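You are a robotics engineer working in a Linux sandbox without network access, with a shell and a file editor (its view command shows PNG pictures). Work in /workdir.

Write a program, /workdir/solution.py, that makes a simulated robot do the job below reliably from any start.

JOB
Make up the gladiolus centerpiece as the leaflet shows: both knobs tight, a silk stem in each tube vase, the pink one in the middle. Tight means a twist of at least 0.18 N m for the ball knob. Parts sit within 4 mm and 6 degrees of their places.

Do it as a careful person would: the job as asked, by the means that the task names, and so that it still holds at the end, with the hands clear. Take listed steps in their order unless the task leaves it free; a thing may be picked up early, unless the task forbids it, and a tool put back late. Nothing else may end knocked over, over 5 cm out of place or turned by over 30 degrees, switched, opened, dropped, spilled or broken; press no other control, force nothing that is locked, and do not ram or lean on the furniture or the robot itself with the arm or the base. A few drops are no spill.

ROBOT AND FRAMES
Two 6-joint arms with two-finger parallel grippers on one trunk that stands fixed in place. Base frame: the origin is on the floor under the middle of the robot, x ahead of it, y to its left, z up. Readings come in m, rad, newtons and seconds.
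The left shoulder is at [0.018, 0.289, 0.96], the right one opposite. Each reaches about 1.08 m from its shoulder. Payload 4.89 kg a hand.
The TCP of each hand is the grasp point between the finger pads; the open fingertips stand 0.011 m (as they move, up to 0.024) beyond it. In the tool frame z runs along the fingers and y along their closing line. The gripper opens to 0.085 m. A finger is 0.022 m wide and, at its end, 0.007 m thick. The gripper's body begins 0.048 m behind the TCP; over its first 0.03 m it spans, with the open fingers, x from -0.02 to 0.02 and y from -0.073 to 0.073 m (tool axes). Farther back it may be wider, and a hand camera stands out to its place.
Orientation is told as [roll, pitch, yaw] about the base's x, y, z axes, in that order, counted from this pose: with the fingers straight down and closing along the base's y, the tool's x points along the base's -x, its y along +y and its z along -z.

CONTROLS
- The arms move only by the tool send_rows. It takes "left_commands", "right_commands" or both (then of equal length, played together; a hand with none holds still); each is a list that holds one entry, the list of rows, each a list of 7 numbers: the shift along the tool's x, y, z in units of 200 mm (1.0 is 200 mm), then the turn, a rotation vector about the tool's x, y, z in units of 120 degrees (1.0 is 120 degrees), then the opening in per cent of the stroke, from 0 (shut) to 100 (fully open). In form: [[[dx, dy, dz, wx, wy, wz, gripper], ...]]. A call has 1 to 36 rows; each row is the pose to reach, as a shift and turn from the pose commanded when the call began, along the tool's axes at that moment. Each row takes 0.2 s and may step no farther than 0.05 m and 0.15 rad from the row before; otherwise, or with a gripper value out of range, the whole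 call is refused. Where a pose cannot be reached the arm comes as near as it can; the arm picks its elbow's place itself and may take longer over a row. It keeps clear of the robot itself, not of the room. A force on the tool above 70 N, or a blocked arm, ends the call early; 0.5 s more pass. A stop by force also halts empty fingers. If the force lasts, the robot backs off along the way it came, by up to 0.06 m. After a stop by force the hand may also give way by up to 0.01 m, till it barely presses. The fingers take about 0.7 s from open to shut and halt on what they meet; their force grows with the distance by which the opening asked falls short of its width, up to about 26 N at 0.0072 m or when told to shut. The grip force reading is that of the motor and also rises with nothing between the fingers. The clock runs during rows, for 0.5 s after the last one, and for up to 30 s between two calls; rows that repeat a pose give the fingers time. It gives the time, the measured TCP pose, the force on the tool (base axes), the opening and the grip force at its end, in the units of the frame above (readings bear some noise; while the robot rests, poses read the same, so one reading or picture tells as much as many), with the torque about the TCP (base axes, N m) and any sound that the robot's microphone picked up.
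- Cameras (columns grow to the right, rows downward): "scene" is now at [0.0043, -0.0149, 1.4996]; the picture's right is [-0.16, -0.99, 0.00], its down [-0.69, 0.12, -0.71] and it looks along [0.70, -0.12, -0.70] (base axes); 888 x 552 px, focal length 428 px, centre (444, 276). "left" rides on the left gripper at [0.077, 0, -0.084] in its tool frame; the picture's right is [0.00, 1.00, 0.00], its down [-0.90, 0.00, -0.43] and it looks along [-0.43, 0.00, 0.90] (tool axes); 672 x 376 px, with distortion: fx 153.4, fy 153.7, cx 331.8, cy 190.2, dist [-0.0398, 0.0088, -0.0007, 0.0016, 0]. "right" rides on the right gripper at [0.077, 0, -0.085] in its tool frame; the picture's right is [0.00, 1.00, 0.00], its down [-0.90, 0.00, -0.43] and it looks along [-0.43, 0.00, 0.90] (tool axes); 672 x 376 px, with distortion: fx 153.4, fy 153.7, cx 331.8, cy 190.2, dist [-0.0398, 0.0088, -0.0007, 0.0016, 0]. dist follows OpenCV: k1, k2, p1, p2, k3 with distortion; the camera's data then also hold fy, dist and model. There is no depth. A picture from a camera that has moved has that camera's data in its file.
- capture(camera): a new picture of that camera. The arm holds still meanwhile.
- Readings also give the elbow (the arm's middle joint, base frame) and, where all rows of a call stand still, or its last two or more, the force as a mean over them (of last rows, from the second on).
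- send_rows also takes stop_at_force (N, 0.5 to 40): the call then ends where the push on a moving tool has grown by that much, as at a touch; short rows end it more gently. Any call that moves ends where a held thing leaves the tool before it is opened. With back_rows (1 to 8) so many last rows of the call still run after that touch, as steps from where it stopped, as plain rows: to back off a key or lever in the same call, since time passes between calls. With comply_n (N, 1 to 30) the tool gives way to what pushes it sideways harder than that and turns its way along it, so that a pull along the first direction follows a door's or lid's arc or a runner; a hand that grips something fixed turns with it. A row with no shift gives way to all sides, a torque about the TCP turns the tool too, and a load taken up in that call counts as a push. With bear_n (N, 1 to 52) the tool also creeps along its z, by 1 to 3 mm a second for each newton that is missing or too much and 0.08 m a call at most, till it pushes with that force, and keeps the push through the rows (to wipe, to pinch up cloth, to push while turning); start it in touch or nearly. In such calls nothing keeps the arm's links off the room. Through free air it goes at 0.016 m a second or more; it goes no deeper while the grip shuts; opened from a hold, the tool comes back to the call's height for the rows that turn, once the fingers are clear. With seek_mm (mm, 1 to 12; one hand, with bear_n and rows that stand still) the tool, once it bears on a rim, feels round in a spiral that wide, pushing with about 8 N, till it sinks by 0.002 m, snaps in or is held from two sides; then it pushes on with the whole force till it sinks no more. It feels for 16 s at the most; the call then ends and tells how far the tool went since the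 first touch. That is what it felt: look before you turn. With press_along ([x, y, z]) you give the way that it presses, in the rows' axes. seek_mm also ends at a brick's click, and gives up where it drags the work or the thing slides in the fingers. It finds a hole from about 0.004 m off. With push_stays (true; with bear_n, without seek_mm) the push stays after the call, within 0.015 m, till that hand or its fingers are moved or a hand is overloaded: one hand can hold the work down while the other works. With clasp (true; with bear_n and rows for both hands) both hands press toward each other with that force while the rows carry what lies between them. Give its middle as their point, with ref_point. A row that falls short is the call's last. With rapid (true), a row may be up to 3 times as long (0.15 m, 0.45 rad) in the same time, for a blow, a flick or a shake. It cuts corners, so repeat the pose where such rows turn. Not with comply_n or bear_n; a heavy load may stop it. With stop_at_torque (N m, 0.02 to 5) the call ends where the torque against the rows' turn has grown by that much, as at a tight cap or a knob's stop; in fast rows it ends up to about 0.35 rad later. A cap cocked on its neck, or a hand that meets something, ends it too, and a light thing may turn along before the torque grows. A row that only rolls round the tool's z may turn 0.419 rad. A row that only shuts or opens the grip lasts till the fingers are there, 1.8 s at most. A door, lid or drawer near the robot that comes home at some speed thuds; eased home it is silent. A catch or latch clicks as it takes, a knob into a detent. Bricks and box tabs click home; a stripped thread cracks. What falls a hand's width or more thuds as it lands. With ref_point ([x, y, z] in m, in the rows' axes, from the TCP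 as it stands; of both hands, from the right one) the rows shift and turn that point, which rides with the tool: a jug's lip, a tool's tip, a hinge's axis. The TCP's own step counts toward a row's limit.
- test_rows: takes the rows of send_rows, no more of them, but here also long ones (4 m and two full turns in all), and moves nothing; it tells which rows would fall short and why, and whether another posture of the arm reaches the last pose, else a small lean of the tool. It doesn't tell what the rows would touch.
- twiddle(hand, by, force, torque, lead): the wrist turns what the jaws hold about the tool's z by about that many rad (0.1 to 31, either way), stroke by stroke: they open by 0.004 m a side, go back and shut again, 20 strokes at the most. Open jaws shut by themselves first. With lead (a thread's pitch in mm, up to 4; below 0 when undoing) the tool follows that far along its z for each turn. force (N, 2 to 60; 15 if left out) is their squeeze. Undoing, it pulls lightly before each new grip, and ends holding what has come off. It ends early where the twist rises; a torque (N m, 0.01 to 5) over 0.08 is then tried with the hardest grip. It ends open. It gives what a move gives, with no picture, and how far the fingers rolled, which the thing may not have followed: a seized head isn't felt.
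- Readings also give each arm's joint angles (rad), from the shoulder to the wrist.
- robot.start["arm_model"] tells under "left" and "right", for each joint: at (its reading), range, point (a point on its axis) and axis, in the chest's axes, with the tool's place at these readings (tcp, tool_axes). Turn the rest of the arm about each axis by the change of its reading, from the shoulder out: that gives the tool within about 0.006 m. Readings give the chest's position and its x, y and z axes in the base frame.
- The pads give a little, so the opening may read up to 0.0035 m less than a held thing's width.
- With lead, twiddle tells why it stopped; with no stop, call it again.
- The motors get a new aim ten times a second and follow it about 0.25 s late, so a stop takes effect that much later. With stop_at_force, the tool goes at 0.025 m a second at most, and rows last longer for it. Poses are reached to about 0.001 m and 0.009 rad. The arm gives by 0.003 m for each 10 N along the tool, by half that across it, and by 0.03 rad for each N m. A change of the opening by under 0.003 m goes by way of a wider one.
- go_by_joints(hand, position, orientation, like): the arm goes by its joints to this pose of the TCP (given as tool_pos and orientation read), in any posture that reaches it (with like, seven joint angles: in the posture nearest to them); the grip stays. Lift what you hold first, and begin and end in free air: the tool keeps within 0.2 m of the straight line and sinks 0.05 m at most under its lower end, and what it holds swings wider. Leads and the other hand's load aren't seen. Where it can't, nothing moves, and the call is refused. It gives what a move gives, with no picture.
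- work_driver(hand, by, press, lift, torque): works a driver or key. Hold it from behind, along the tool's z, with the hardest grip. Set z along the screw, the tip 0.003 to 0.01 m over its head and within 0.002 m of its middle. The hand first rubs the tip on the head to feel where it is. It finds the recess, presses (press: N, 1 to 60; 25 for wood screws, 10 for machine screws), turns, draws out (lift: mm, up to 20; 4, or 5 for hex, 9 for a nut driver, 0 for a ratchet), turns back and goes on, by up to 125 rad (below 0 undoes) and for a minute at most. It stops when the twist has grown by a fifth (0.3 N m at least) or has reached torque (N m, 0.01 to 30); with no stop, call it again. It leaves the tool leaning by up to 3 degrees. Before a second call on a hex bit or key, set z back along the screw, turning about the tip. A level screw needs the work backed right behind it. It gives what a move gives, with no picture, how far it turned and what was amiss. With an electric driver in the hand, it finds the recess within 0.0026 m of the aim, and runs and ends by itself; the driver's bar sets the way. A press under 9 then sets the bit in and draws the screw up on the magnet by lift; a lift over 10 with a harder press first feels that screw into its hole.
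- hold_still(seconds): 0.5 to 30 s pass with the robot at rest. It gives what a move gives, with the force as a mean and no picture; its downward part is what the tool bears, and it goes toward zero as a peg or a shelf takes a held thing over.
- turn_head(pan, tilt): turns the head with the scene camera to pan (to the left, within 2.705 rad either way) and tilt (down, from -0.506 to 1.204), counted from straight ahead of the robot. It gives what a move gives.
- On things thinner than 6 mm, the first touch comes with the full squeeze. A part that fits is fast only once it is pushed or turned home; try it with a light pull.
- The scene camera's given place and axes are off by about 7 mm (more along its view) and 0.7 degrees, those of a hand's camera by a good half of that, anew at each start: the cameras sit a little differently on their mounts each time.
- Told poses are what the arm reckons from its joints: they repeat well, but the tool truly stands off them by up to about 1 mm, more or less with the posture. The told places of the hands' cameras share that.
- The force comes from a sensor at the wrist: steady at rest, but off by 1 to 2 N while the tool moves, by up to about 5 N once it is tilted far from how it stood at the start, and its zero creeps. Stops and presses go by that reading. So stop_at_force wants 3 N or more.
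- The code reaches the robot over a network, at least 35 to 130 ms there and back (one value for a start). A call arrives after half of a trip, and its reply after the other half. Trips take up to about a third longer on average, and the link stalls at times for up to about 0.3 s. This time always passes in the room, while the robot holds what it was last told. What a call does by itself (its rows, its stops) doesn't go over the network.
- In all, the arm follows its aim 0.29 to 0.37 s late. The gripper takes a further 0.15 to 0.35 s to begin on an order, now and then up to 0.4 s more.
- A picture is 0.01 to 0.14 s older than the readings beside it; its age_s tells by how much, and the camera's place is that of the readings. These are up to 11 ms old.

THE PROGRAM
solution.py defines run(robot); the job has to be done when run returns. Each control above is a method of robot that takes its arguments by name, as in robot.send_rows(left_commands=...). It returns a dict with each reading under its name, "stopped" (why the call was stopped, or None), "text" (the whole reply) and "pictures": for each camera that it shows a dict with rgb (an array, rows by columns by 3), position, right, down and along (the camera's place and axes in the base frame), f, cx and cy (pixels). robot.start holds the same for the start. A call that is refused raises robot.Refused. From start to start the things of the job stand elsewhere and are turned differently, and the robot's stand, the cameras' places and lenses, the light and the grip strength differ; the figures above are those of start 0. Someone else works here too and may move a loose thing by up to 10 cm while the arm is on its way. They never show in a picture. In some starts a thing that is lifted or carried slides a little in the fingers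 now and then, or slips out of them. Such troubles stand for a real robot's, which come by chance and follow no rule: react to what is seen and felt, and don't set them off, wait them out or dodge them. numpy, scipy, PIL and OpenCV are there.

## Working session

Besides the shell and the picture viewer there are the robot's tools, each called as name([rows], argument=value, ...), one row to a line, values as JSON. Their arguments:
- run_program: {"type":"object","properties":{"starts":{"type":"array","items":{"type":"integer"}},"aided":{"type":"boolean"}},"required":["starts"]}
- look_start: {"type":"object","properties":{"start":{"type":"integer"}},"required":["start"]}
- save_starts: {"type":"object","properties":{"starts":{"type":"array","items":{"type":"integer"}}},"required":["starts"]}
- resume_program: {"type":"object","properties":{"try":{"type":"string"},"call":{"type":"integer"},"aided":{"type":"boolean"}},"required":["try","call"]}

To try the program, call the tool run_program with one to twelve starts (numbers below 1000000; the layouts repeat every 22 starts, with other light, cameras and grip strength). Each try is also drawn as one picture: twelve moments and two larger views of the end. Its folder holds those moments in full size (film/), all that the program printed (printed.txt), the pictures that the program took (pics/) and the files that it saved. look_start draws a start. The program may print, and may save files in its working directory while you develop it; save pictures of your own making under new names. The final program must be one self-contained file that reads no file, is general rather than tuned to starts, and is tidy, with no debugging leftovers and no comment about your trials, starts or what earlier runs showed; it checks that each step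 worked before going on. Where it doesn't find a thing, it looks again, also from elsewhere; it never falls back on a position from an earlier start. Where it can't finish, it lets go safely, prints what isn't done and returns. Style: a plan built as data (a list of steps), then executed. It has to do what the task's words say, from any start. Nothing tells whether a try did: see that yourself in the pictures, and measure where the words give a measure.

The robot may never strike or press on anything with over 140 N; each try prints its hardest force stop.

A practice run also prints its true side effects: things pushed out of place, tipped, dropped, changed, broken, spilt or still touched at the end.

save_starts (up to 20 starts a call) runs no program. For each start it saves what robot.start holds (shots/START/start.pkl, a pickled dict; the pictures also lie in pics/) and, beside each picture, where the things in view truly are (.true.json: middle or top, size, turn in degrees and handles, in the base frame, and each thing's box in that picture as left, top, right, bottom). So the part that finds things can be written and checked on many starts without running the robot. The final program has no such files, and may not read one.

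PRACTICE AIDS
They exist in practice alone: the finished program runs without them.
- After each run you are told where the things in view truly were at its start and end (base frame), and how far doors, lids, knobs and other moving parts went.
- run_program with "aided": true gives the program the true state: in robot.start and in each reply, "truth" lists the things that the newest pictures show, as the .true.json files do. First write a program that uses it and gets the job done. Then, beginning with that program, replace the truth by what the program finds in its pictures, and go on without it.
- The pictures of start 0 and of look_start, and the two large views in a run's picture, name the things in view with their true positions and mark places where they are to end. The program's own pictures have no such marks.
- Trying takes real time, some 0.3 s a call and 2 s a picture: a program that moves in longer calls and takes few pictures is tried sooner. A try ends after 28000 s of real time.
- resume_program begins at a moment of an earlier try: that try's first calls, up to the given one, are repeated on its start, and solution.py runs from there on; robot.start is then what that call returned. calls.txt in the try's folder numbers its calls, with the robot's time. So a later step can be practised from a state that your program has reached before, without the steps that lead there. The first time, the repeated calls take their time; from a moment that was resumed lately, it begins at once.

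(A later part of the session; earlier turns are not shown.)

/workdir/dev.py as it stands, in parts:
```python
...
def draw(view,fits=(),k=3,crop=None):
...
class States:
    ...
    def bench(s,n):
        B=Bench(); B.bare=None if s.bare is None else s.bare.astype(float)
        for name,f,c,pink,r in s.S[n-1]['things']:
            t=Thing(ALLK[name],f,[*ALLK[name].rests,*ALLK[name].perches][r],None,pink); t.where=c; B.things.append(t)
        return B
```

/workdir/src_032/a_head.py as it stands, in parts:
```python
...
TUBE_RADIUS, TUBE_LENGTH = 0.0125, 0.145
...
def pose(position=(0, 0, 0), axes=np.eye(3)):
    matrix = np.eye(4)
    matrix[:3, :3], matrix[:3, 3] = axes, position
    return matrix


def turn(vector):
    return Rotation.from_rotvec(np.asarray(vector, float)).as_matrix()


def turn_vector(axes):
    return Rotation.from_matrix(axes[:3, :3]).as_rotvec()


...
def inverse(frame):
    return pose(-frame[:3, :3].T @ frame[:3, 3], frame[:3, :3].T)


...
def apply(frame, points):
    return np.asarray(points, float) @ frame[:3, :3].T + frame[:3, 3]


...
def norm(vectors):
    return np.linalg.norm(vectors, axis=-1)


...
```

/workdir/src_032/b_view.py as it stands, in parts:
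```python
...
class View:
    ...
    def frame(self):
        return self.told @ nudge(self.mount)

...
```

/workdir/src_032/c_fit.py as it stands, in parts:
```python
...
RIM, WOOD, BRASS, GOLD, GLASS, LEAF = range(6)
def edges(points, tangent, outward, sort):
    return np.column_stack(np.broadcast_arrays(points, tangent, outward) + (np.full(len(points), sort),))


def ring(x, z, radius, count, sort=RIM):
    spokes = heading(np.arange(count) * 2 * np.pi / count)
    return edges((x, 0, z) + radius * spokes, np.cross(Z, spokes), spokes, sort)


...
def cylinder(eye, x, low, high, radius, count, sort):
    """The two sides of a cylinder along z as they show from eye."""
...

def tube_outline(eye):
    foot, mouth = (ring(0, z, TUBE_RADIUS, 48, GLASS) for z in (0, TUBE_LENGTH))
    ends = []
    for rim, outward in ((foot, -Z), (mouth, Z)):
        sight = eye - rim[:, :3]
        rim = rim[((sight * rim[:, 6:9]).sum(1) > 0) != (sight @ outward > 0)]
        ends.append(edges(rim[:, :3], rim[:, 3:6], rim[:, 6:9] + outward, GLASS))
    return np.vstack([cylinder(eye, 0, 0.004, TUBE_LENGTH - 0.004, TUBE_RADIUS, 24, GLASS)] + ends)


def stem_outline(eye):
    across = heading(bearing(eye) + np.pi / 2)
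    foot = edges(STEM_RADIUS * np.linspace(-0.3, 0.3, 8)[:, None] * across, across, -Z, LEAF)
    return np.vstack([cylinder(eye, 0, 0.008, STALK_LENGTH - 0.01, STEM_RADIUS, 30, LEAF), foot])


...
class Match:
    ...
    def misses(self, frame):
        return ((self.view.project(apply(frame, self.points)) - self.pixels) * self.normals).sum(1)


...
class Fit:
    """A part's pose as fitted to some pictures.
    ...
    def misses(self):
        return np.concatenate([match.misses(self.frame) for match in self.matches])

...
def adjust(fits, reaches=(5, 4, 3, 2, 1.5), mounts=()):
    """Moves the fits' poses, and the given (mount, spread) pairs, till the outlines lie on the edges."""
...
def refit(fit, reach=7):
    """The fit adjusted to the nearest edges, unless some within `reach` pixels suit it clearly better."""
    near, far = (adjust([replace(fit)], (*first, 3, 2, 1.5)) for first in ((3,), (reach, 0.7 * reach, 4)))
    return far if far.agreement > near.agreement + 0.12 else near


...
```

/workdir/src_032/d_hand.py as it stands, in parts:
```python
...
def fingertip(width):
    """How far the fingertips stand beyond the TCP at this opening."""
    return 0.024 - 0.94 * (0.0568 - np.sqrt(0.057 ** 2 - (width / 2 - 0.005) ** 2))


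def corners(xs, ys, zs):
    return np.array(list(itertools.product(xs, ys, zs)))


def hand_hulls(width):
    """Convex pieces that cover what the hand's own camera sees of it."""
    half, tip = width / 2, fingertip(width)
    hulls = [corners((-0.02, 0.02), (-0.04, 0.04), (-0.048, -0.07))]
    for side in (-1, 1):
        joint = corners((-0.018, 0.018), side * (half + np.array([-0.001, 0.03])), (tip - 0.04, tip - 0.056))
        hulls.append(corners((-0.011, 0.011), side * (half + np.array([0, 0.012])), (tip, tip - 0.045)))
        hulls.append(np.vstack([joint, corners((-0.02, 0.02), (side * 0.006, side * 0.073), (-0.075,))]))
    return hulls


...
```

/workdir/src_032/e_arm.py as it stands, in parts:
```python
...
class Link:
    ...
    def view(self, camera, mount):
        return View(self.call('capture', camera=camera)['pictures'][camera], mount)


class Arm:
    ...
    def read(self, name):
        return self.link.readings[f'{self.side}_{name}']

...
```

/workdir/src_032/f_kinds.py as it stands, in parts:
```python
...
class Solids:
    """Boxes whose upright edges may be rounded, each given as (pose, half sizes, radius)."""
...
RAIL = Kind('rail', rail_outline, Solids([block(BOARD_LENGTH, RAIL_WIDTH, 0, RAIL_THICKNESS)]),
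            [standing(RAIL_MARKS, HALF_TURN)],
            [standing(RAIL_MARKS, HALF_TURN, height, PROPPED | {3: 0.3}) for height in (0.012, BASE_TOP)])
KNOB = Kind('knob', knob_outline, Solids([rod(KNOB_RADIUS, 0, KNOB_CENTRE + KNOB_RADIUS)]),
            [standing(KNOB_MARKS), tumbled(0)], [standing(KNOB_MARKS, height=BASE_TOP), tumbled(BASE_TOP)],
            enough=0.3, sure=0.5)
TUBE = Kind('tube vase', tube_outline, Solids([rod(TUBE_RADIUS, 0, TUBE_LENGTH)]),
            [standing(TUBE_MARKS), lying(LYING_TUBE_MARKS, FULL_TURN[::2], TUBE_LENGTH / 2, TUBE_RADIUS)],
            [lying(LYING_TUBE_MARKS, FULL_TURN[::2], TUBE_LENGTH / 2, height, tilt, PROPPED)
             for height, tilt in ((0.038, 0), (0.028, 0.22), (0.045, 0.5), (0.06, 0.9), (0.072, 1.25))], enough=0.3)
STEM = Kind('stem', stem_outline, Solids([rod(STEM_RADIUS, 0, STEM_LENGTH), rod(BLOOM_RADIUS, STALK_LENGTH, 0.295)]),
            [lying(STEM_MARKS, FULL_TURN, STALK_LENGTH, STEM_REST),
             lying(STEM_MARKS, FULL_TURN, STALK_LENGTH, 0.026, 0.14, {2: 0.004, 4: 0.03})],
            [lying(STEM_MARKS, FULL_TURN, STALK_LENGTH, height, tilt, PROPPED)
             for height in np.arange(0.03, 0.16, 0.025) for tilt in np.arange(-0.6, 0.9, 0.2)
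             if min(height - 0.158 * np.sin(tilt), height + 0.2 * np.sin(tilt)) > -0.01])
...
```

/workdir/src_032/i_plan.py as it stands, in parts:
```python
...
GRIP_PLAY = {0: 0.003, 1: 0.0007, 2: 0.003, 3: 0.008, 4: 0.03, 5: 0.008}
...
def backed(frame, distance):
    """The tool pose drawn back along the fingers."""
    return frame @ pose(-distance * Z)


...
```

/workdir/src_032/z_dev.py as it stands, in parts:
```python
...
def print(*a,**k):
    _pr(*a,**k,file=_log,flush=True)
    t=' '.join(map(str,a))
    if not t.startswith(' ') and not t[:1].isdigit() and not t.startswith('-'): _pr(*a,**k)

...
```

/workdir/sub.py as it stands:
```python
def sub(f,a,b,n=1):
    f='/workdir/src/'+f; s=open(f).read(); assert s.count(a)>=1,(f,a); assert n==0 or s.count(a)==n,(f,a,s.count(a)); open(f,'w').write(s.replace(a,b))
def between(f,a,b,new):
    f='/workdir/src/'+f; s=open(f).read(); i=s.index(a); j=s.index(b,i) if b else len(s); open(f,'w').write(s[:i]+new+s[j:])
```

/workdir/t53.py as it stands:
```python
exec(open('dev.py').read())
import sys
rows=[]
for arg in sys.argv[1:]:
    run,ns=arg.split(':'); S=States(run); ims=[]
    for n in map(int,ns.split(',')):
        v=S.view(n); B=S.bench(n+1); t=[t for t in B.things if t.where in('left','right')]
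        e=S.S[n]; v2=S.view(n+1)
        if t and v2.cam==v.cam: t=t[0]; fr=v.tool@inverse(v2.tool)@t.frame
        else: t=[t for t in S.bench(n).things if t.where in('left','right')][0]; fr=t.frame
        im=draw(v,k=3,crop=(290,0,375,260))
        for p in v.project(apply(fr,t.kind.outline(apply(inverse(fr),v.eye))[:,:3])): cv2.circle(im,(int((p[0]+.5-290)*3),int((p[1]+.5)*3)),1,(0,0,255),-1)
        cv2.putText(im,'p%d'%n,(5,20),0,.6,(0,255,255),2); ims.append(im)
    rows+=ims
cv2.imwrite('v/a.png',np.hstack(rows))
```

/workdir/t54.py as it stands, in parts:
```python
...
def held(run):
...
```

View /workdir/v/a.png

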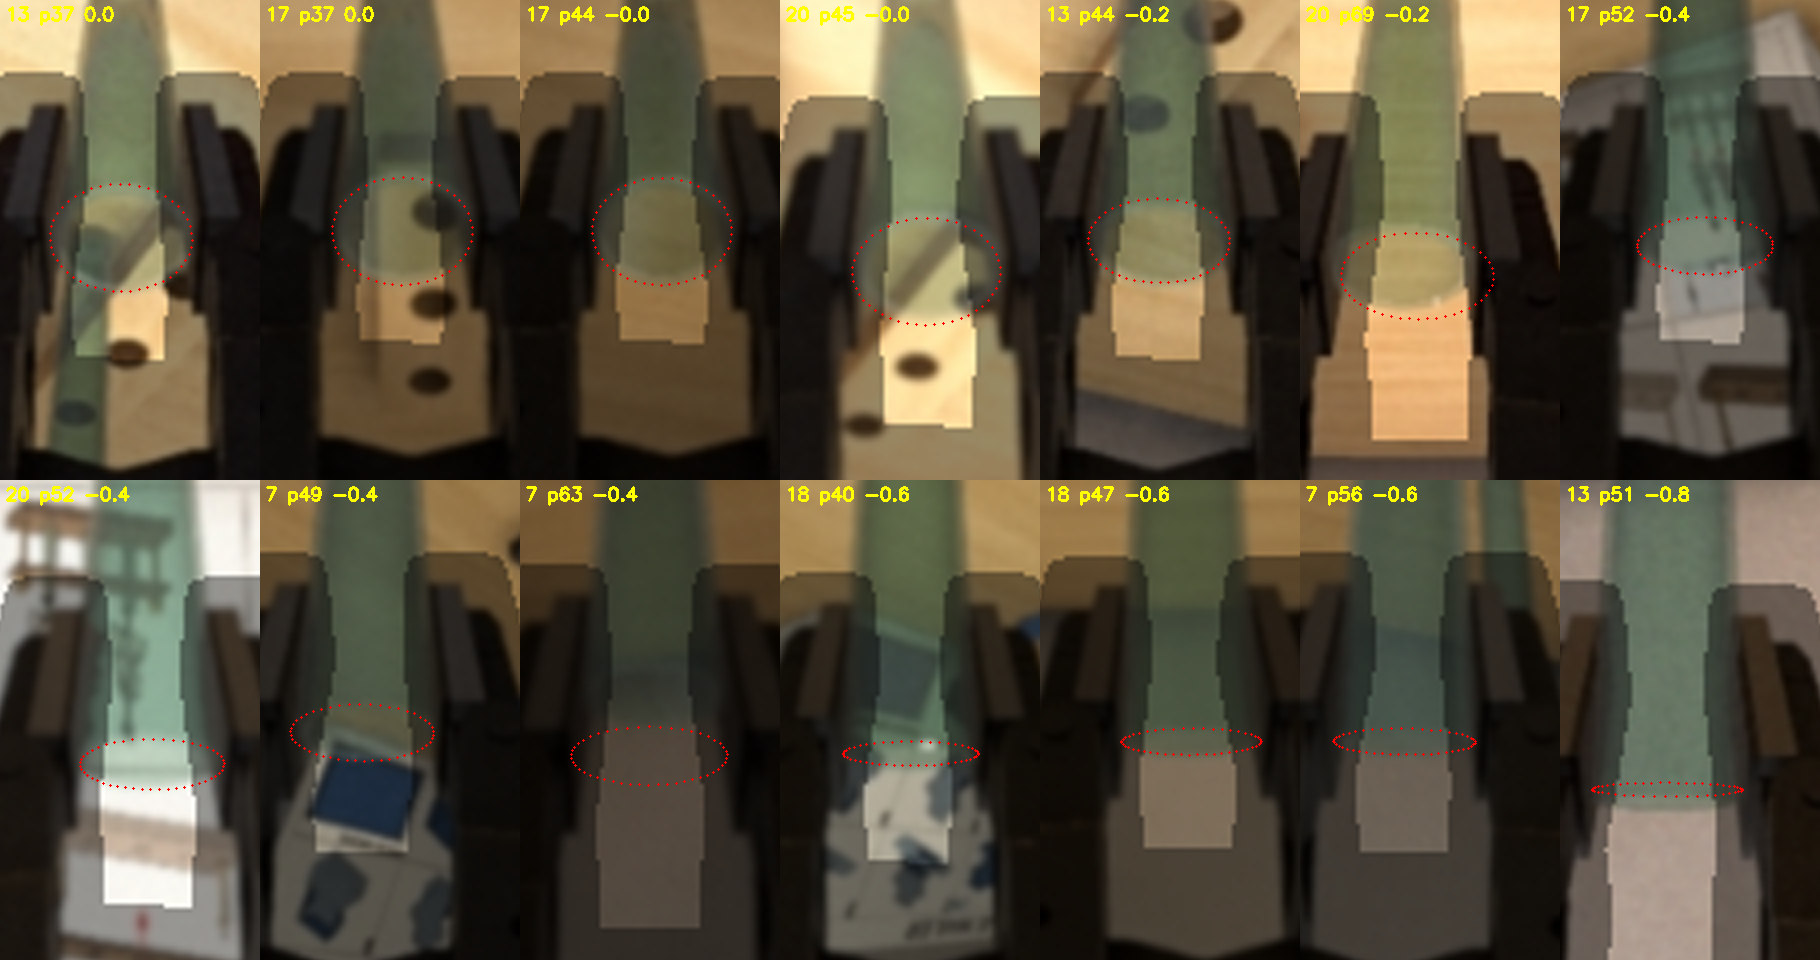

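```bash
cd /workdir && python3 - <<'EOF'
exec(open('sub.py').read())
between('c_fit.py','def tube_outline','def stem_outline','''def tube_outline(eye):
    """The sides, the outer arcs of both ends, and the arc of the mouth where two layers of glass give way to one."""
    def arc(z, radius, outward, is_outer):
        rim = ring(0, z, radius, 48, GLASS)
        sight = eye - rim[:, :3]
        rim = rim[((sight * rim[:, 6:9]).sum(1) > 0) ^ (sight @ outward > 0) == is_outer]
        return edges(rim[:, :3], rim[:, 3:6], rim[:, 6:9] * (1 if is_outer else -1) + outward, GLASS)

    return np.vstack([cylinder(eye, 0, 0.004, TUBE_LENGTH - 0.004, TUBE_RADIUS, 24, GLASS), arc(0, TUBE_RADIUS, -Z, True),
                      arc(TUBE_LENGTH, TUBE_RADIUS, Z, True), arc(TUBE_LENGTH, INNER, Z, False)])


INNER=.011
''')
EOF
cat > t55.py <<'EOF'
exec(open('t54.py').read().split("if __name__")[0])
import time
def quality(f):
    trust=np.concatenate([m.weights for m in f.matches]); return (np.sqrt(trust)*np.exp(-.5*(f.misses()/.6)**2)).sum()/(f.looked_for+4)
def est(v,k,first,last,others):
    pads=backed(v.tool,.012-fingertip(v.width))
    def fit(fr): return adjust([Fit(k,fr,[v],GRIP_PLAY,others,pads)],(6,4,3,2,1.5))
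    base=[refit(Fit(k,v.tool@l,[v],GRIP_PLAY,others,pads),9) for l in (first,last)]
    alts=[fit(pads@pose(axes=turn(Y*a))@inverse(pads)@v.tool@first@pose(-s*Z)) for s in np.arange(-.006,.031,.006) for a in np.arange(-.24,.25,.06)]
    return base,alts
def delta(v,first,f):
    pads=backed(v.tool,.012-fingertip(v.width)); a=v.tool@first
    slide=(apply(inverse(f.frame),pads[:3,3])-apply(inverse(a),pads[:3,3])); 
    return 's%5.1f x%4.1f r%4.0f'%(slide[2]*1000,norm(slide[:2])*1000,1000*turn_vector(inverse(pads)@f.frame@inverse(a)@pads)[1])
if __name__=='__main__':
  kinds=[dict(t=TUBE,s=STEM,r=RAIL,k=KNOB)[c] for c in sys.argv[1]]
  for run in sys.argv[2:]:
    S,H=held(run)
    for n,k,g,first,local in H:
        if k not in kinds: continue
        v=S.view(n); B=S.bench(n); others=Solids(p for t in B.things if t.where not in('left','right') for p in t.pieces)
        base,alts=est(v,k,first,local,others); b=base[0]; alts.sort(key=lambda f:-quality(f)); a=alts[0]
        if b.looked_for==0: continue
        if quality(a)>quality(b)+float(__import__('os').environ.get('TH',.05)): print(run[1:3]+run[9:],k.name[:4],'g%d p%d'%(g,n),'base q%.2f n%d'%(quality(b),b.looked_for),delta(v,first,b),'| alt q%.2f n%d'%(quality(a),a.looked_for),delta(v,first,a),flush=True)
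EOF
(OMP_NUM_THREADS=1 python3 t55.py t 032_start11 032_start12 032_start7 > v/o1.txt 2>&1 &  OMP_NUM_THREADS=1 python3 t55.py t 032_start13 032_start16 032_start17 032_start18 032_start20 > v/o2.txt 2>&1; wait); cat v/o1.txt v/o2.txt
```

```text
3211 tube g17 p123 base q0.58 n78 s -1.4 x 1.4 r  16 | alt q0.79 n79 s 10.9 x 2.5 r  27
3211 tube g17 p124 base q0.67 n78 s -2.1 x 1.8 r  17 | alt q0.80 n79 s 10.4 x 0.6 r   5
3211 tube g17 p125 base q0.46 n78 s  1.7 x 1.0 r  16 | alt q0.65 n77 s  9.1 x 2.7 r  39
3211 tube g17 p126 base q0.33 n79 s  0.9 x 1.1 r  10 | alt q0.65 n79 s  9.3 x 1.1 r  62
3211 tube g17 p127 base q0.44 n79 s  0.5 x 2.5 r  29 | alt q0.84 n80 s 11.5 x 1.0 r  65
3211 tube g17 p128 base q0.63 n79 s  1.7 x 3.1 r  36 | alt q0.82 n79 s 10.1 x 0.5 r  62
3211 tube g17 p129 base q0.49 n81 s  2.2 x 2.7 r  33 | alt q0.67 n80 s 11.5 x 0.6 r  63
3211 tube g17 p130 base q0.64 n48 s  1.7 x 1.2 r  -8 | alt q0.70 n45 s 11.8 x 0.5 r  72
3211 tube g17 p131 base q0.48 n27 s  1.7 x 0.4 r   0 | alt q0.73 n23 s 10.8 x 0.5 r  67
3211 tube g17 p132 base q0.54 n26 s  1.6 x 0.1 r  -2 | alt q0.67 n25 s 10.1 x 0.3 r  64
3211 tube g17 p133 base q0.52 n27 s  1.1 x 0.4 r  -2 | alt q0.75 n24 s 11.1 x 0.5 r 132
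3211 tube g17 p134 base q0.46 n27 s  1.1 x 0.3 r  -3 | alt q0.71 n25 s 10.4 x 0.2 r 172
3212 tube g8 p52 base q0.49 n72 s  0.4 x 0.5 r  10 | alt q0.86 n80 s 24.4 x 2.8 r -11
3212 tube g8 p53 base q0.39 n72 s  0.5 x 1.1 r  17 | alt q0.78 n83 s 26.5 x 4.3 r -13
3212 tube g8 p54 base q0.32 n72 s -2.0 x 0.7 r  21 | alt q0.62 n81 s 24.4 x 6.5 r -10
3212 tube g8 p55 base q0.25 n43 s  0.0 x 0.9 r   7 | alt q0.61 n43 s 31.4 x 1.2 r-246
3212 tube g10 p78 base q0.32 n31 s -1.2 x 0.3 r  -4 | alt q0.51 n22 s  3.7 x 1.4 r-179
3212 tube g10 p79 base q0.34 n31 s -1.3 x 0.1 r  -7 | alt q0.50 n22 s  3.7 x 1.0 r-183
3212 tube g10 p80 base q0.29 n32 s -0.4 x 0.3 r   4 | alt q0.48 n23 s  0.1 x 0.1 r-187
3212 tube g10 p81 base q0.28 n32 s -0.4 x 0.2 r   4 | alt q0.49 n23 s  0.1 x 0.1 r-189
3212 tube g10 p82 base q0.32 n31 s -0.8 x 0.3 r  -0 | alt q0.55 n21 s  3.8 x 1.6 r-177
327 tube g8 p51 base q0.54 n76 s  0.1 x 0.5 r  -1 | alt q0.60 n77 s 11.1 x 3.5 r  81
327 tube g10 p63 base q0.43 n77 s  0.7 x 1.0 r  13 | alt q0.68 n78 s 12.5 x 3.6 r  10
327 tube g10 p64 base q0.37 n78 s -0.3 x 1.0 r  16 | alt q0.56 n78 s 13.0 x 3.7 r   5
327 tube g10 p65 base q0.43 n77 s  1.2 x 1.2 r   9 | alt q0.62 n77 s 11.8 x 1.6 r  -7
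327 tube g10 p66 base q0.41 n47 s  2.2 x 0.6 r  -5 | alt q0.47 n47 s  3.4 x 1.6 r   3
327 tube g10 p67 base q0.25 n26 s  0.7 x 0.8 r   1 | alt q0.50 n40 s -5.9 x 0.6 r  48
327 tube g10 p68 base q0.21 n26 s  1.6 x 0.9 r   5 | alt q0.50 n24 s 11.1 x 0.5 r  58
327 tube g10 p69 base q0.19 n24 s  1.1 x 1.1 r   2 | alt q0.55 n38 s -2.6 x 3.2 r  75
327 tube g10 p70 base q0.20 n23 s  1.1 x 1.0 r   1 | alt q0.51 n24 s 10.9 x 0.2 r 120
327 tube g10 p71 base q0.20 n23 s  1.1 x 0.8 r   2 | alt q0.55 n37 s -2.9 x 0.9 r  58
3213 tube g7 p38 base q0.81 n66 s -0.2 x 0.2 r  -1 | alt q0.88 n66 s  1.1 x 1.7 r   9
3216 tube g8 p50 base q0.68 n77 s -0.9 x 0.4 r  15 | alt q0.78 n76 s  3.9 x 0.0 r -12
3216 tube g8 p51 base q0.60 n76 s  0.5 x 0.1 r  10 | alt q0.71 n75 s  6.3 x 0.8 r -10
3216 tube g8 p52 base q0.55 n45 s  0.2 x 0.4 r  -4 | alt q0.67 n43 s  6.1 x 0.3 r  -7
3216 tube g8 p53 base q0.23 n28 s  4.8 x 1.4 r  -9 | alt q0.31 n25 s  4.8 x 0.2 r -65
3216 tube g8 p54 base q0.14 n30 s -0.4 x 0.0 r   2 | alt q0.31 n23 s  4.9 x 0.3 r -63
3216 tube g8 p55 base q0.24 n27 s  5.0 x 1.4 r  -2 | alt q0.30 n22 s -5.5 x 0.1 r-239
3216 tube g8 p57 base q0.12 n30 s -0.4 x 0.1 r   1 | alt q0.32 n22 s 29.6 x 0.5 r-241
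3217 tube g8 p44 base q0.80 n66 s  0.8 x 1.0 r   4 | alt q0.87 n66 s  1.6 x 0.5 r -10
3217 tube g8 p46 base q0.60 n66 s  0.8 x 1.1 r   1 | alt q0.70 n75 s 25.8 x 0.4 r   4
3217 tube g8 p47 base q0.68 n43 s  0.8 x 0.5 r  -5 | alt q0.76 n41 s -0.7 x 1.0 r -54
3217 tube g8 p48 base q0.61 n37 s  0.7 x 0.6 r  -8 | alt q0.76 n35 s -0.8 x 0.7 r -61
3220 tube g6 p47 base q0.51 n67 s  1.8 x 0.9 r  -3 | alt q0.62 n77 s 25.0 x 0.8 r  17
3220 tube g8 p71 base q0.63 n74 s  1.4 x 1.3 r  -5 | alt q0.68 n74 s  1.3 x 1.8 r -12
3220 tube g8 p72 base q0.45 n44 s  0.9 x 1.5 r  11 | alt q0.60 n44 s  0.7 x 2.1 r -42
```

```bash
cd /workdir && for a in 12:75:84 16:49:59 7:63:73; do IFS=: read s p q <<< "$a"; echo "--- $s"; awk "/in hand p$p /{f=1} /p$q /{f=0} f" runs/032_start$s/log.txt | cut -c1-140; done; python3 t53.py 032_start12:76,77,78,82 032_start16:52,53,57
```

```text
--- 12
1097.7   in hand p75 a0.90/0.90 n68 [-0.9 -0.2 -1. ] [-2.  5. -0.]
1097.7   confirm p75 stand True a0.89 n138 d0.4 (0.7604 -0.1156 0.7400 y-105.4)
1102.2   in hand p76 a0.74/0.74 n68 [-1.5 -0.2  0.4] [-1. 12.  0.]
1102.2   confirm p76 stand True a0.89 n91 d0.2 (0.7603 -0.1157 0.7399 y-105.3)
1112.0   lower to 0.096: True 0.1142 [ 1.4 -1.  -1.2]
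1114.0   lower to 0.096: False 0.0963 [ 0.7 -0.5 -0.2]
1114.0   in hand p77 a0.67/0.60 n37 [-0.4 -0.2 -1.7] [-1.  1.  0.]
1114.0   confirm p77 stand True a0.91 n79 d0.0 (0.7603 -0.1157 0.7399 y-105.3)
1121.1   lower to 0.031: False 0.0311 [ 0.6 -0.7 -0.4]
1124.3   lower to 0.008: True 0.0162 [ 0.9 -1.1  1.7]
1125.6   lower to 0.008: True 0.0162 [ 1.2 -0.7  0.9]
1133.3   in hand p78 a0.29/0.19 n25 [-2.3 -0.1 -1.7] [-1. 15. -0.]
1134.8   lower to 0.008: True 0.0162 [ 0.4 -1.   0.8]
1142.5   in hand p79 a0.29/0.15 n25 [-2.3 -0.1 -1.7] [-1. 15. -0.]
1144.0   lower to 0.008: True 0.0161 [ 0.9 -0.7  1. ]
1149.4   in hand p80 a0.22/0.18 n24 [-2.3 -0.1 -1.7] [-1. 15. -0.]
1150.9   lower to 0.008: True 0.0164 [ 1.  -0.5  0.9]
1159.3   in hand p81 a0.22/0.26 n26 [-2.3 -0.1 -1.7] [-1. 15. -0.]
1160.9   lower to 0.008: True 0.0162 [ 1.2 -1.2  1.5]
1167.8   in hand p82 a0.30/0.20 n25 [-2.3 -0.1 -1.7] [-1. 15. -0.]
1173.8   in place p83 tube vase True a0.68 n48 [ 0.4  0.4 -0.5] a0.65 n49 [-0.9  2.6  1.4] a0.22 n52 [ 0.3  0.1 14. ]
1173.8 STEP put a white stem in the far vase call 364 cpu 91
1173.8  take stem right c2.1 p1.42 x-0.008 r0.00 (0.6695 -0.4331 0.7772 b-4 t0.00) -> (0.7788 -0.0482 0.7769 y-105.3) cpu 91
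--- 16
 806.2   in hand p49 a0.79/0.79 n68 [-0.1  0.1 -0.1] [-0.  4. -0.]
 812.0   in hand p50 a0.87/0.87 n69 [ 0.9 -0.3 -2.9] [-3. -4. -0.]
 812.0   confirm p50 stand True a0.71 n211 d0.8 (0.8694 -0.1570 0.7400 y-75.9)
 815.9   in hand p51 a0.70/0.78 n69 [-0.6 -0.3 -1.3] [-2.  6. -0.]
 815.9   confirm p51 stand True a0.79 n166 d0.3 (0.8695 -0.1570 0.7398 y-75.8)
 826.3   lower to 0.096: False 0.0961 [-0.9 -1.9 -0.4]
 826.3   in hand p52 a0.63/0.63 n37 [ 1.1 -0.3 -0. ] [-2. -4.  0.]
 826.3   confirm p52 stand True a0.79 n156 d1.1 (0.8699 -0.1567 0.7398 y-75.6)
 832.1   lower to 0.031: False 0.0318 [-1.  -1.7  0.1]
 834.9   lower to 0.008: True 0.0225 [-0.1 -1.8  1.9]
 838.5   lower to 0.008: True 0.0224 [-0.1 -2.3  1.2]
 841.9   lower to 0.008: True 0.0224 [-1.8 -3.2  1.7]
 845.6   lower to 0.008: True 0.0168 [-0.1 -1.7  2. ]
 846.9   lower to 0.008: True 0.0168 [-0.4 -1.4  1.4]
 854.5   in hand p53 a0.21/0.12 n19 [-0.4 -0.2 -0. ] [-1.  7.  0.]
 855.9   lower to 0.008: True 0.0165 [-0.2 -2.3  2. ]
 864.2   in hand p54 a0.15/0.18 n19 [-0.4 -0.2 -0. ] [-1.  7.  0.]
 865.6   lower to 0.008: True 0.0165 [-0.5 -2.1  1.3]
 874.0   in hand p55 a0.17/0.12 n19 [-0.4 -0.2 -0. ] [-1.  7.  0.]
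 875.4   lower to 0.008: True 0.0166 [-0.7 -1.9  1.6]
 883.8   in hand p56 a0.15/0.27 n19 [-0.4 -0.2 -0. ] [-1.  7.  0.]
 885.1   lower to 0.008: True 0.0163 [-0.3 -1.6  1. ]
 893.1   in hand p57 a0.17/0.20 n21 [-0.4 -0.2 -0. ] [-1.  7.  0.]
 898.9   in place p58 tube vase True a0.76 n45 [ 0.5  1.5 -1.6] a0.67 n45 [-1.3  3.1  0. ] a0.23 n48 [ 1.2  0.9 14. ]
 898.9 STEP stand a tube vase in the middle hole call 266 cpu 52
 898.9  take tube vase left c2.1 p0.80 x-0.004 r0.00 (0.8072 0.2453 0.7400 y0.0) -> (0.8699 -0.1567 0.7518 y-75.6) cpu 52
--- 7
 906.5   in hand p63 a0.45/0.45 n69 [-2.5  0.9 -0.6] [ 5. 13. -0.]
 916.0   in hand p64 a0.40/0.47 n69 [-2.7  0.9 -0.4] [ 4. 11. -0.]
 916.0   confirm p64 stand True a0.70 n167 d0.8 (0.7782 -0.2066 0.7393 y-175.8)
 919.7   in hand p65 a0.46/0.51 n69 [-3.   1.   0.4] [ 4. 14. -0.]
 919.7   confirm p65 stand True a0.66 n109 d0.1 (0.7782 -0.2066 0.7394 y-175.8)
 928.8   lower to 0.096: True 0.1321 [1.  0.7 2.5]
 932.3   lower to 0.096: True 0.1320 [ 0.6 -1.1  1.2]
 935.6   lower to 0.096: True 0.1320 [ 1.4 -1.3  1.5]
 939.1   lower to 0.096: True 0.1320 [ 0.6 -1.3  1.8]
 944.2   lower to 0.096: False 0.0965 [ 1.  -1.3  0.2]
 944.2   in hand p66 a0.55/0.44 n39 [ 0.1  1.3 -2.6] [ 6. -3. -0.]
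 944.2   confirm p66 stand True a0.61 n99 d2.5 (0.7777 -0.2045 0.7394 y-176.0)
 949.7   lower to 0.031: False 0.0317 [ 0.9 -1.7  1.4]
 952.2   lower to 0.008: True 0.0284 [ 1.5 -0.9 -1.6]
 955.7   lower to 0.008: True 0.0285 [ 1.7 -1.1 -1.2]
 959.5   lower to 0.008: True 0.0212 [ 1.2 -1.1  1.7]
 960.7   lower to 0.008: True 0.0212 [ 1.1 -1.4  1.6]
 968.3   in hand p67 a0.64/0.18 n19 [-5.   0.8  6.1] [ 4. 32. -0.]
 969.6   lower to 0.008: True 0.0295 [ 1.7 -1.8  1.3]
 977.1   in hand p68 a0.55/0.71 n30 [-6.3  1.5  5.2] [ 8. 38. -0.]
 978.5   lower to 0.008: True 0.0288 [ 0.4 -1.1  0.7]
 984.9   in hand p69 a0.66/0.68 n30 [-6.   1.   3.8] [ 5. 34. -0.]
 986.3   lower to 0.008: True 0.0273 [ 1.7 -1.5  1.4]
 994.1   in hand p70 a0.60/0.68 n28 [-6.8  0.8  3.9] [ 4. 38. -0.]
 995.5   lower to 0.008: True 0.0275 [ 1.3 -0.8  2.1]
1002.8   in hand p71 a0.67/0.65 n29 [-8.   0.4  3.4] [ 2. 44. -0.]
1008.6   in place p72 tube vase True a0.54 n41 [-0.9 -2.5  0.4] a0.49 n43 [-2.9 -1.9  3.1] a0.54 n57 [ 0.2 -2.6 14.2]
1008.6 STEP put a white stem in the far vase call 335 cpu 45
1008.6  take stem right c2.2 p1.27 x-0.008 r0.00 (0.6398 -0.3253 0.7772 b-1 t0.00) -> (0.8476 -0.1997 0.7764 y-176.0) cpu 45
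```

View /workdir/v/a.png

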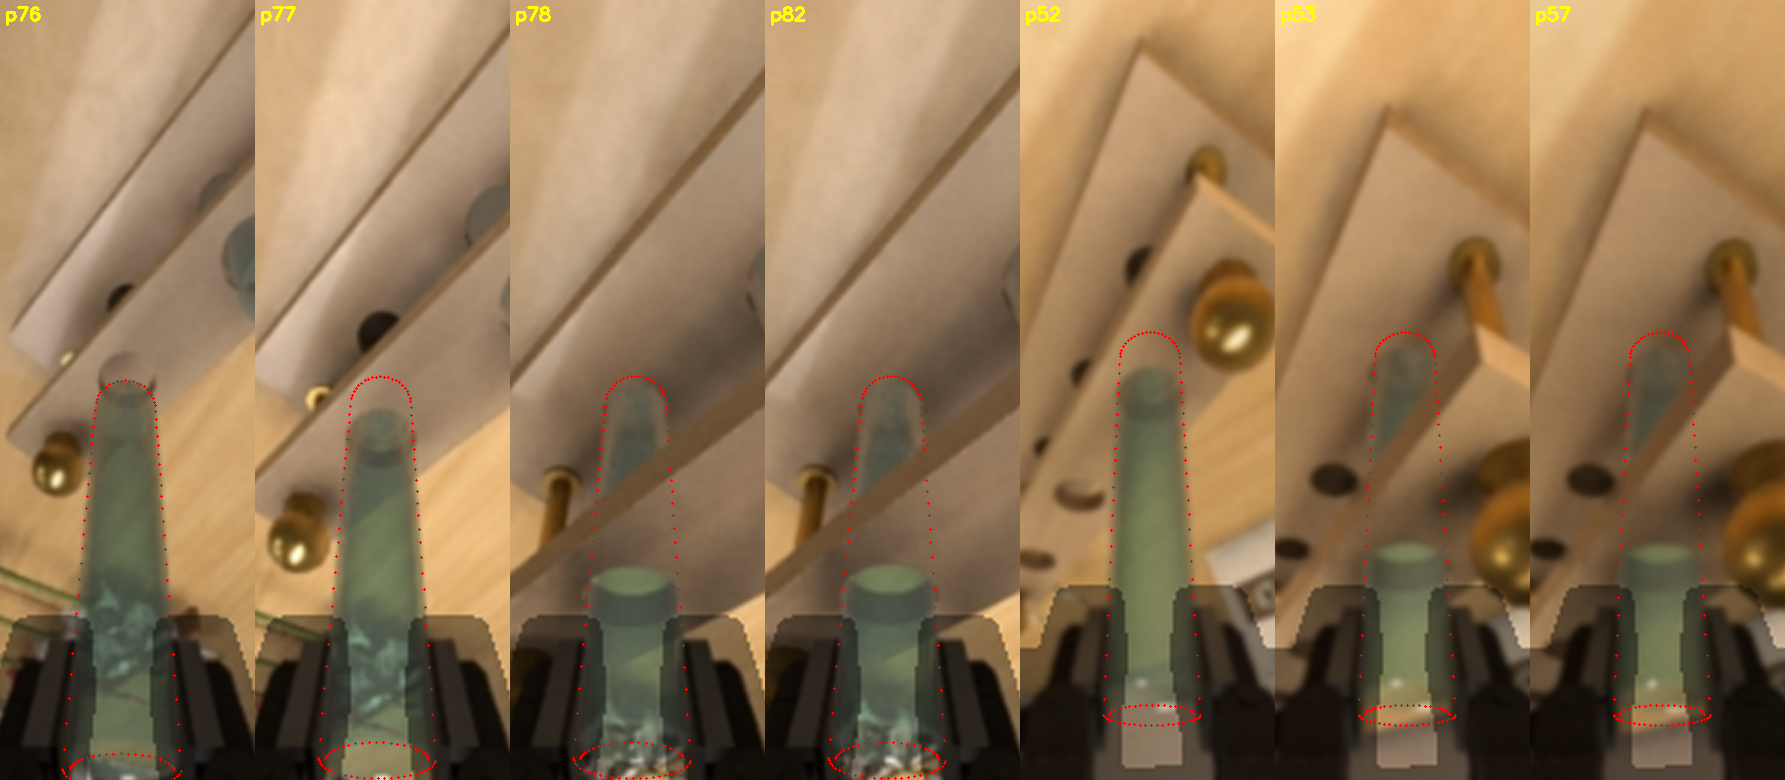

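```bash
cd /workdir && python3 - <<'EOF'
exec(open('sub.py').read())
sub('d_hand.py',"hulls = [corners((-0.02, 0.02), (-0.04, 0.04), (-0.048, -0.07))]","hulls = [corners((-0.02, 0.02), (-0.04, 0.04), (-0.054, -0.07))]")
EOF
cat > t56.py <<'EOF'
exec(open('t55.py').read().split("if __name__")[0])
res={}; ims=[]
for run in ('032_start13','032_start18','032_start17','032_start20','030_start5','030_start6','030_start8','030_start9'):
    S,H=held(run); cnt={}
    for n,k,g,first,local in H:
        cnt[g]=cnt.get(g,0)+1
        if k is TUBE and cnt[g]<=3:
            v=S.view(n); pads=backed(v.tool,.012-fingertip(v.width)); p=round(abs(float(np.arctan2(first[0,2],-first[2,2]))),1)
            row=[]
            for INNER in (.008,.0095,.011,.0125):
                f=adjust([Fit(k,v.tool@first,[v],GRIP_PLAY,Solids([]),pads)],(4,3,2,1.5)); m=f.matches[0]
                top=m.points[:,2]>TUBE_LENGTH-1e-4; e=m.misses(f.frame)
                row.append((np.sqrt(m.weights)*np.exp(-.5*(e/.6)**2))[top].sum())
            res.setdefault(p,[]).append(row)
            if cnt[g]==1 and len(ims)<14:
                INNER=.011; f=adjust([Fit(k,v.tool@first,[v],GRIP_PLAY,Solids([]),pads)],(4,3,2,1.5)); ims.append(draw(v,[f],k=4,crop=(300,200,365,320)))
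for p in sorted(res): print(p,len(res[p]),np.round(np.mean(res[p],0),1))
cv2.imwrite('v/a.png',np.vstack([np.hstack(ims[:7]),np.hstack(ims[7:])]))
EOF
python3 t56.py
```

```text
Traceback (most recent call last):
  File "/workdir/t56.py", line 1, in <module>
    exec(open('t55.py').read().split("if __name__")[0])
    ~~~~^^^^^^^^^^^^^^^^^^^^^^^^^^^^^^^^^^^^^^^^^^^^^^^
  File "<string>", line 1
    exec(open('t54.py').read().split("
                                     ^
SyntaxError: unterminated string literal (detected at line 1)
```

View /workdir/v/a.png

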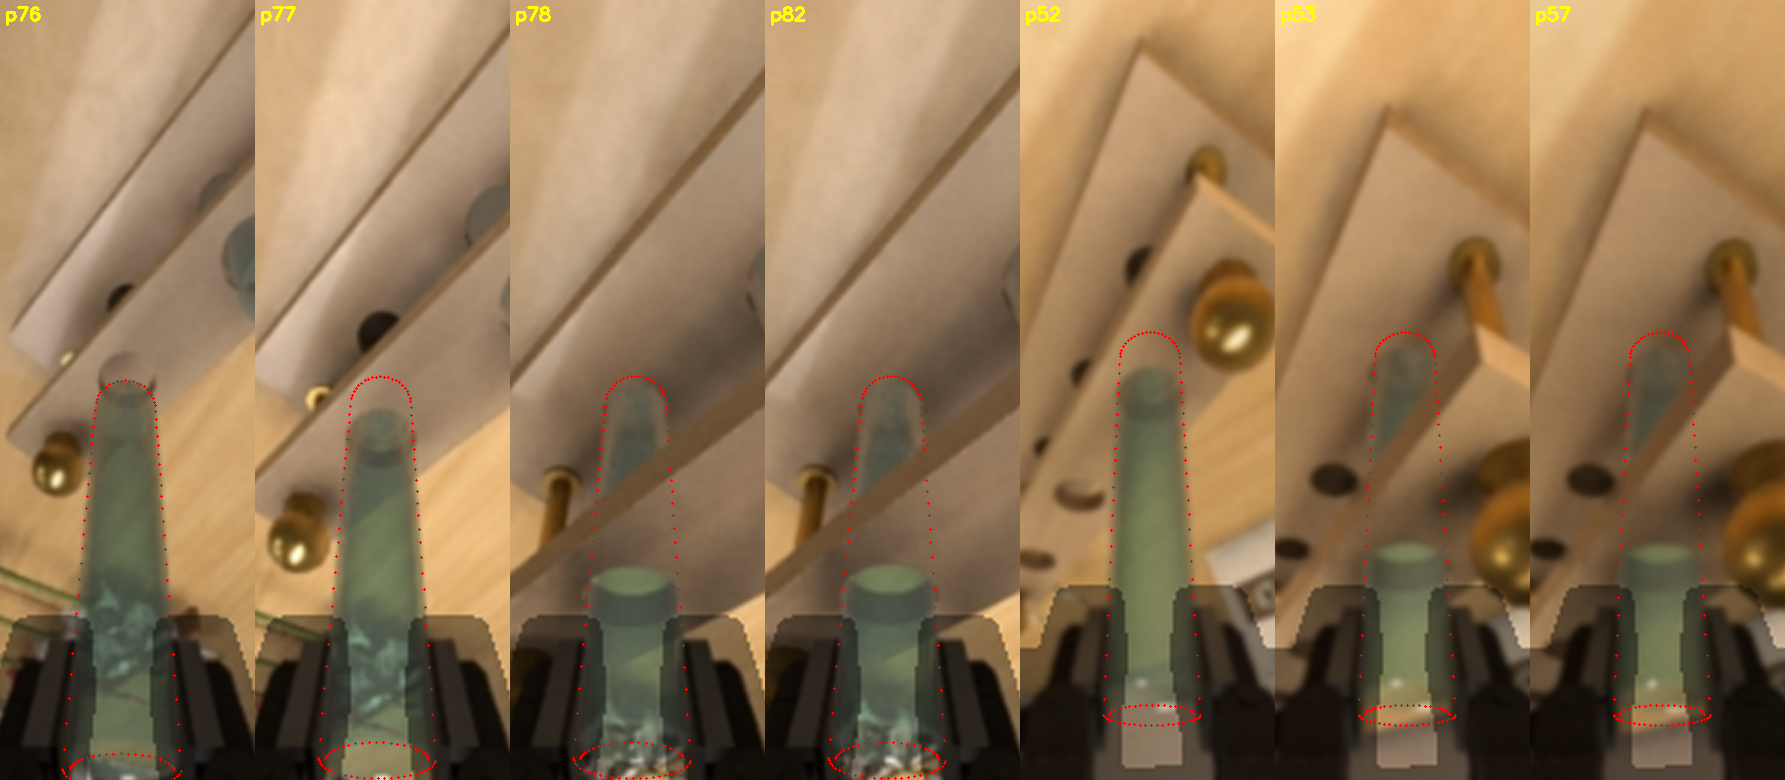

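```bash
cd /workdir && sed -i '1s/.*/exec(open("t55.py").read().split("\\nif __name__")[0])/' t56.py && python3 t56.py
```

```text
0.0 27 [ 7.9  9.1  9.8 10.5]
0.2 9 [ 8.3  9.2 11.3  9.5]
0.4 15 [ 9.3 10.8 11.9 10.6]
0.6 12 [10.9 11.9 12.5 12.1]
0.8 9 [23.2 20.2 17.4 14.3]
```

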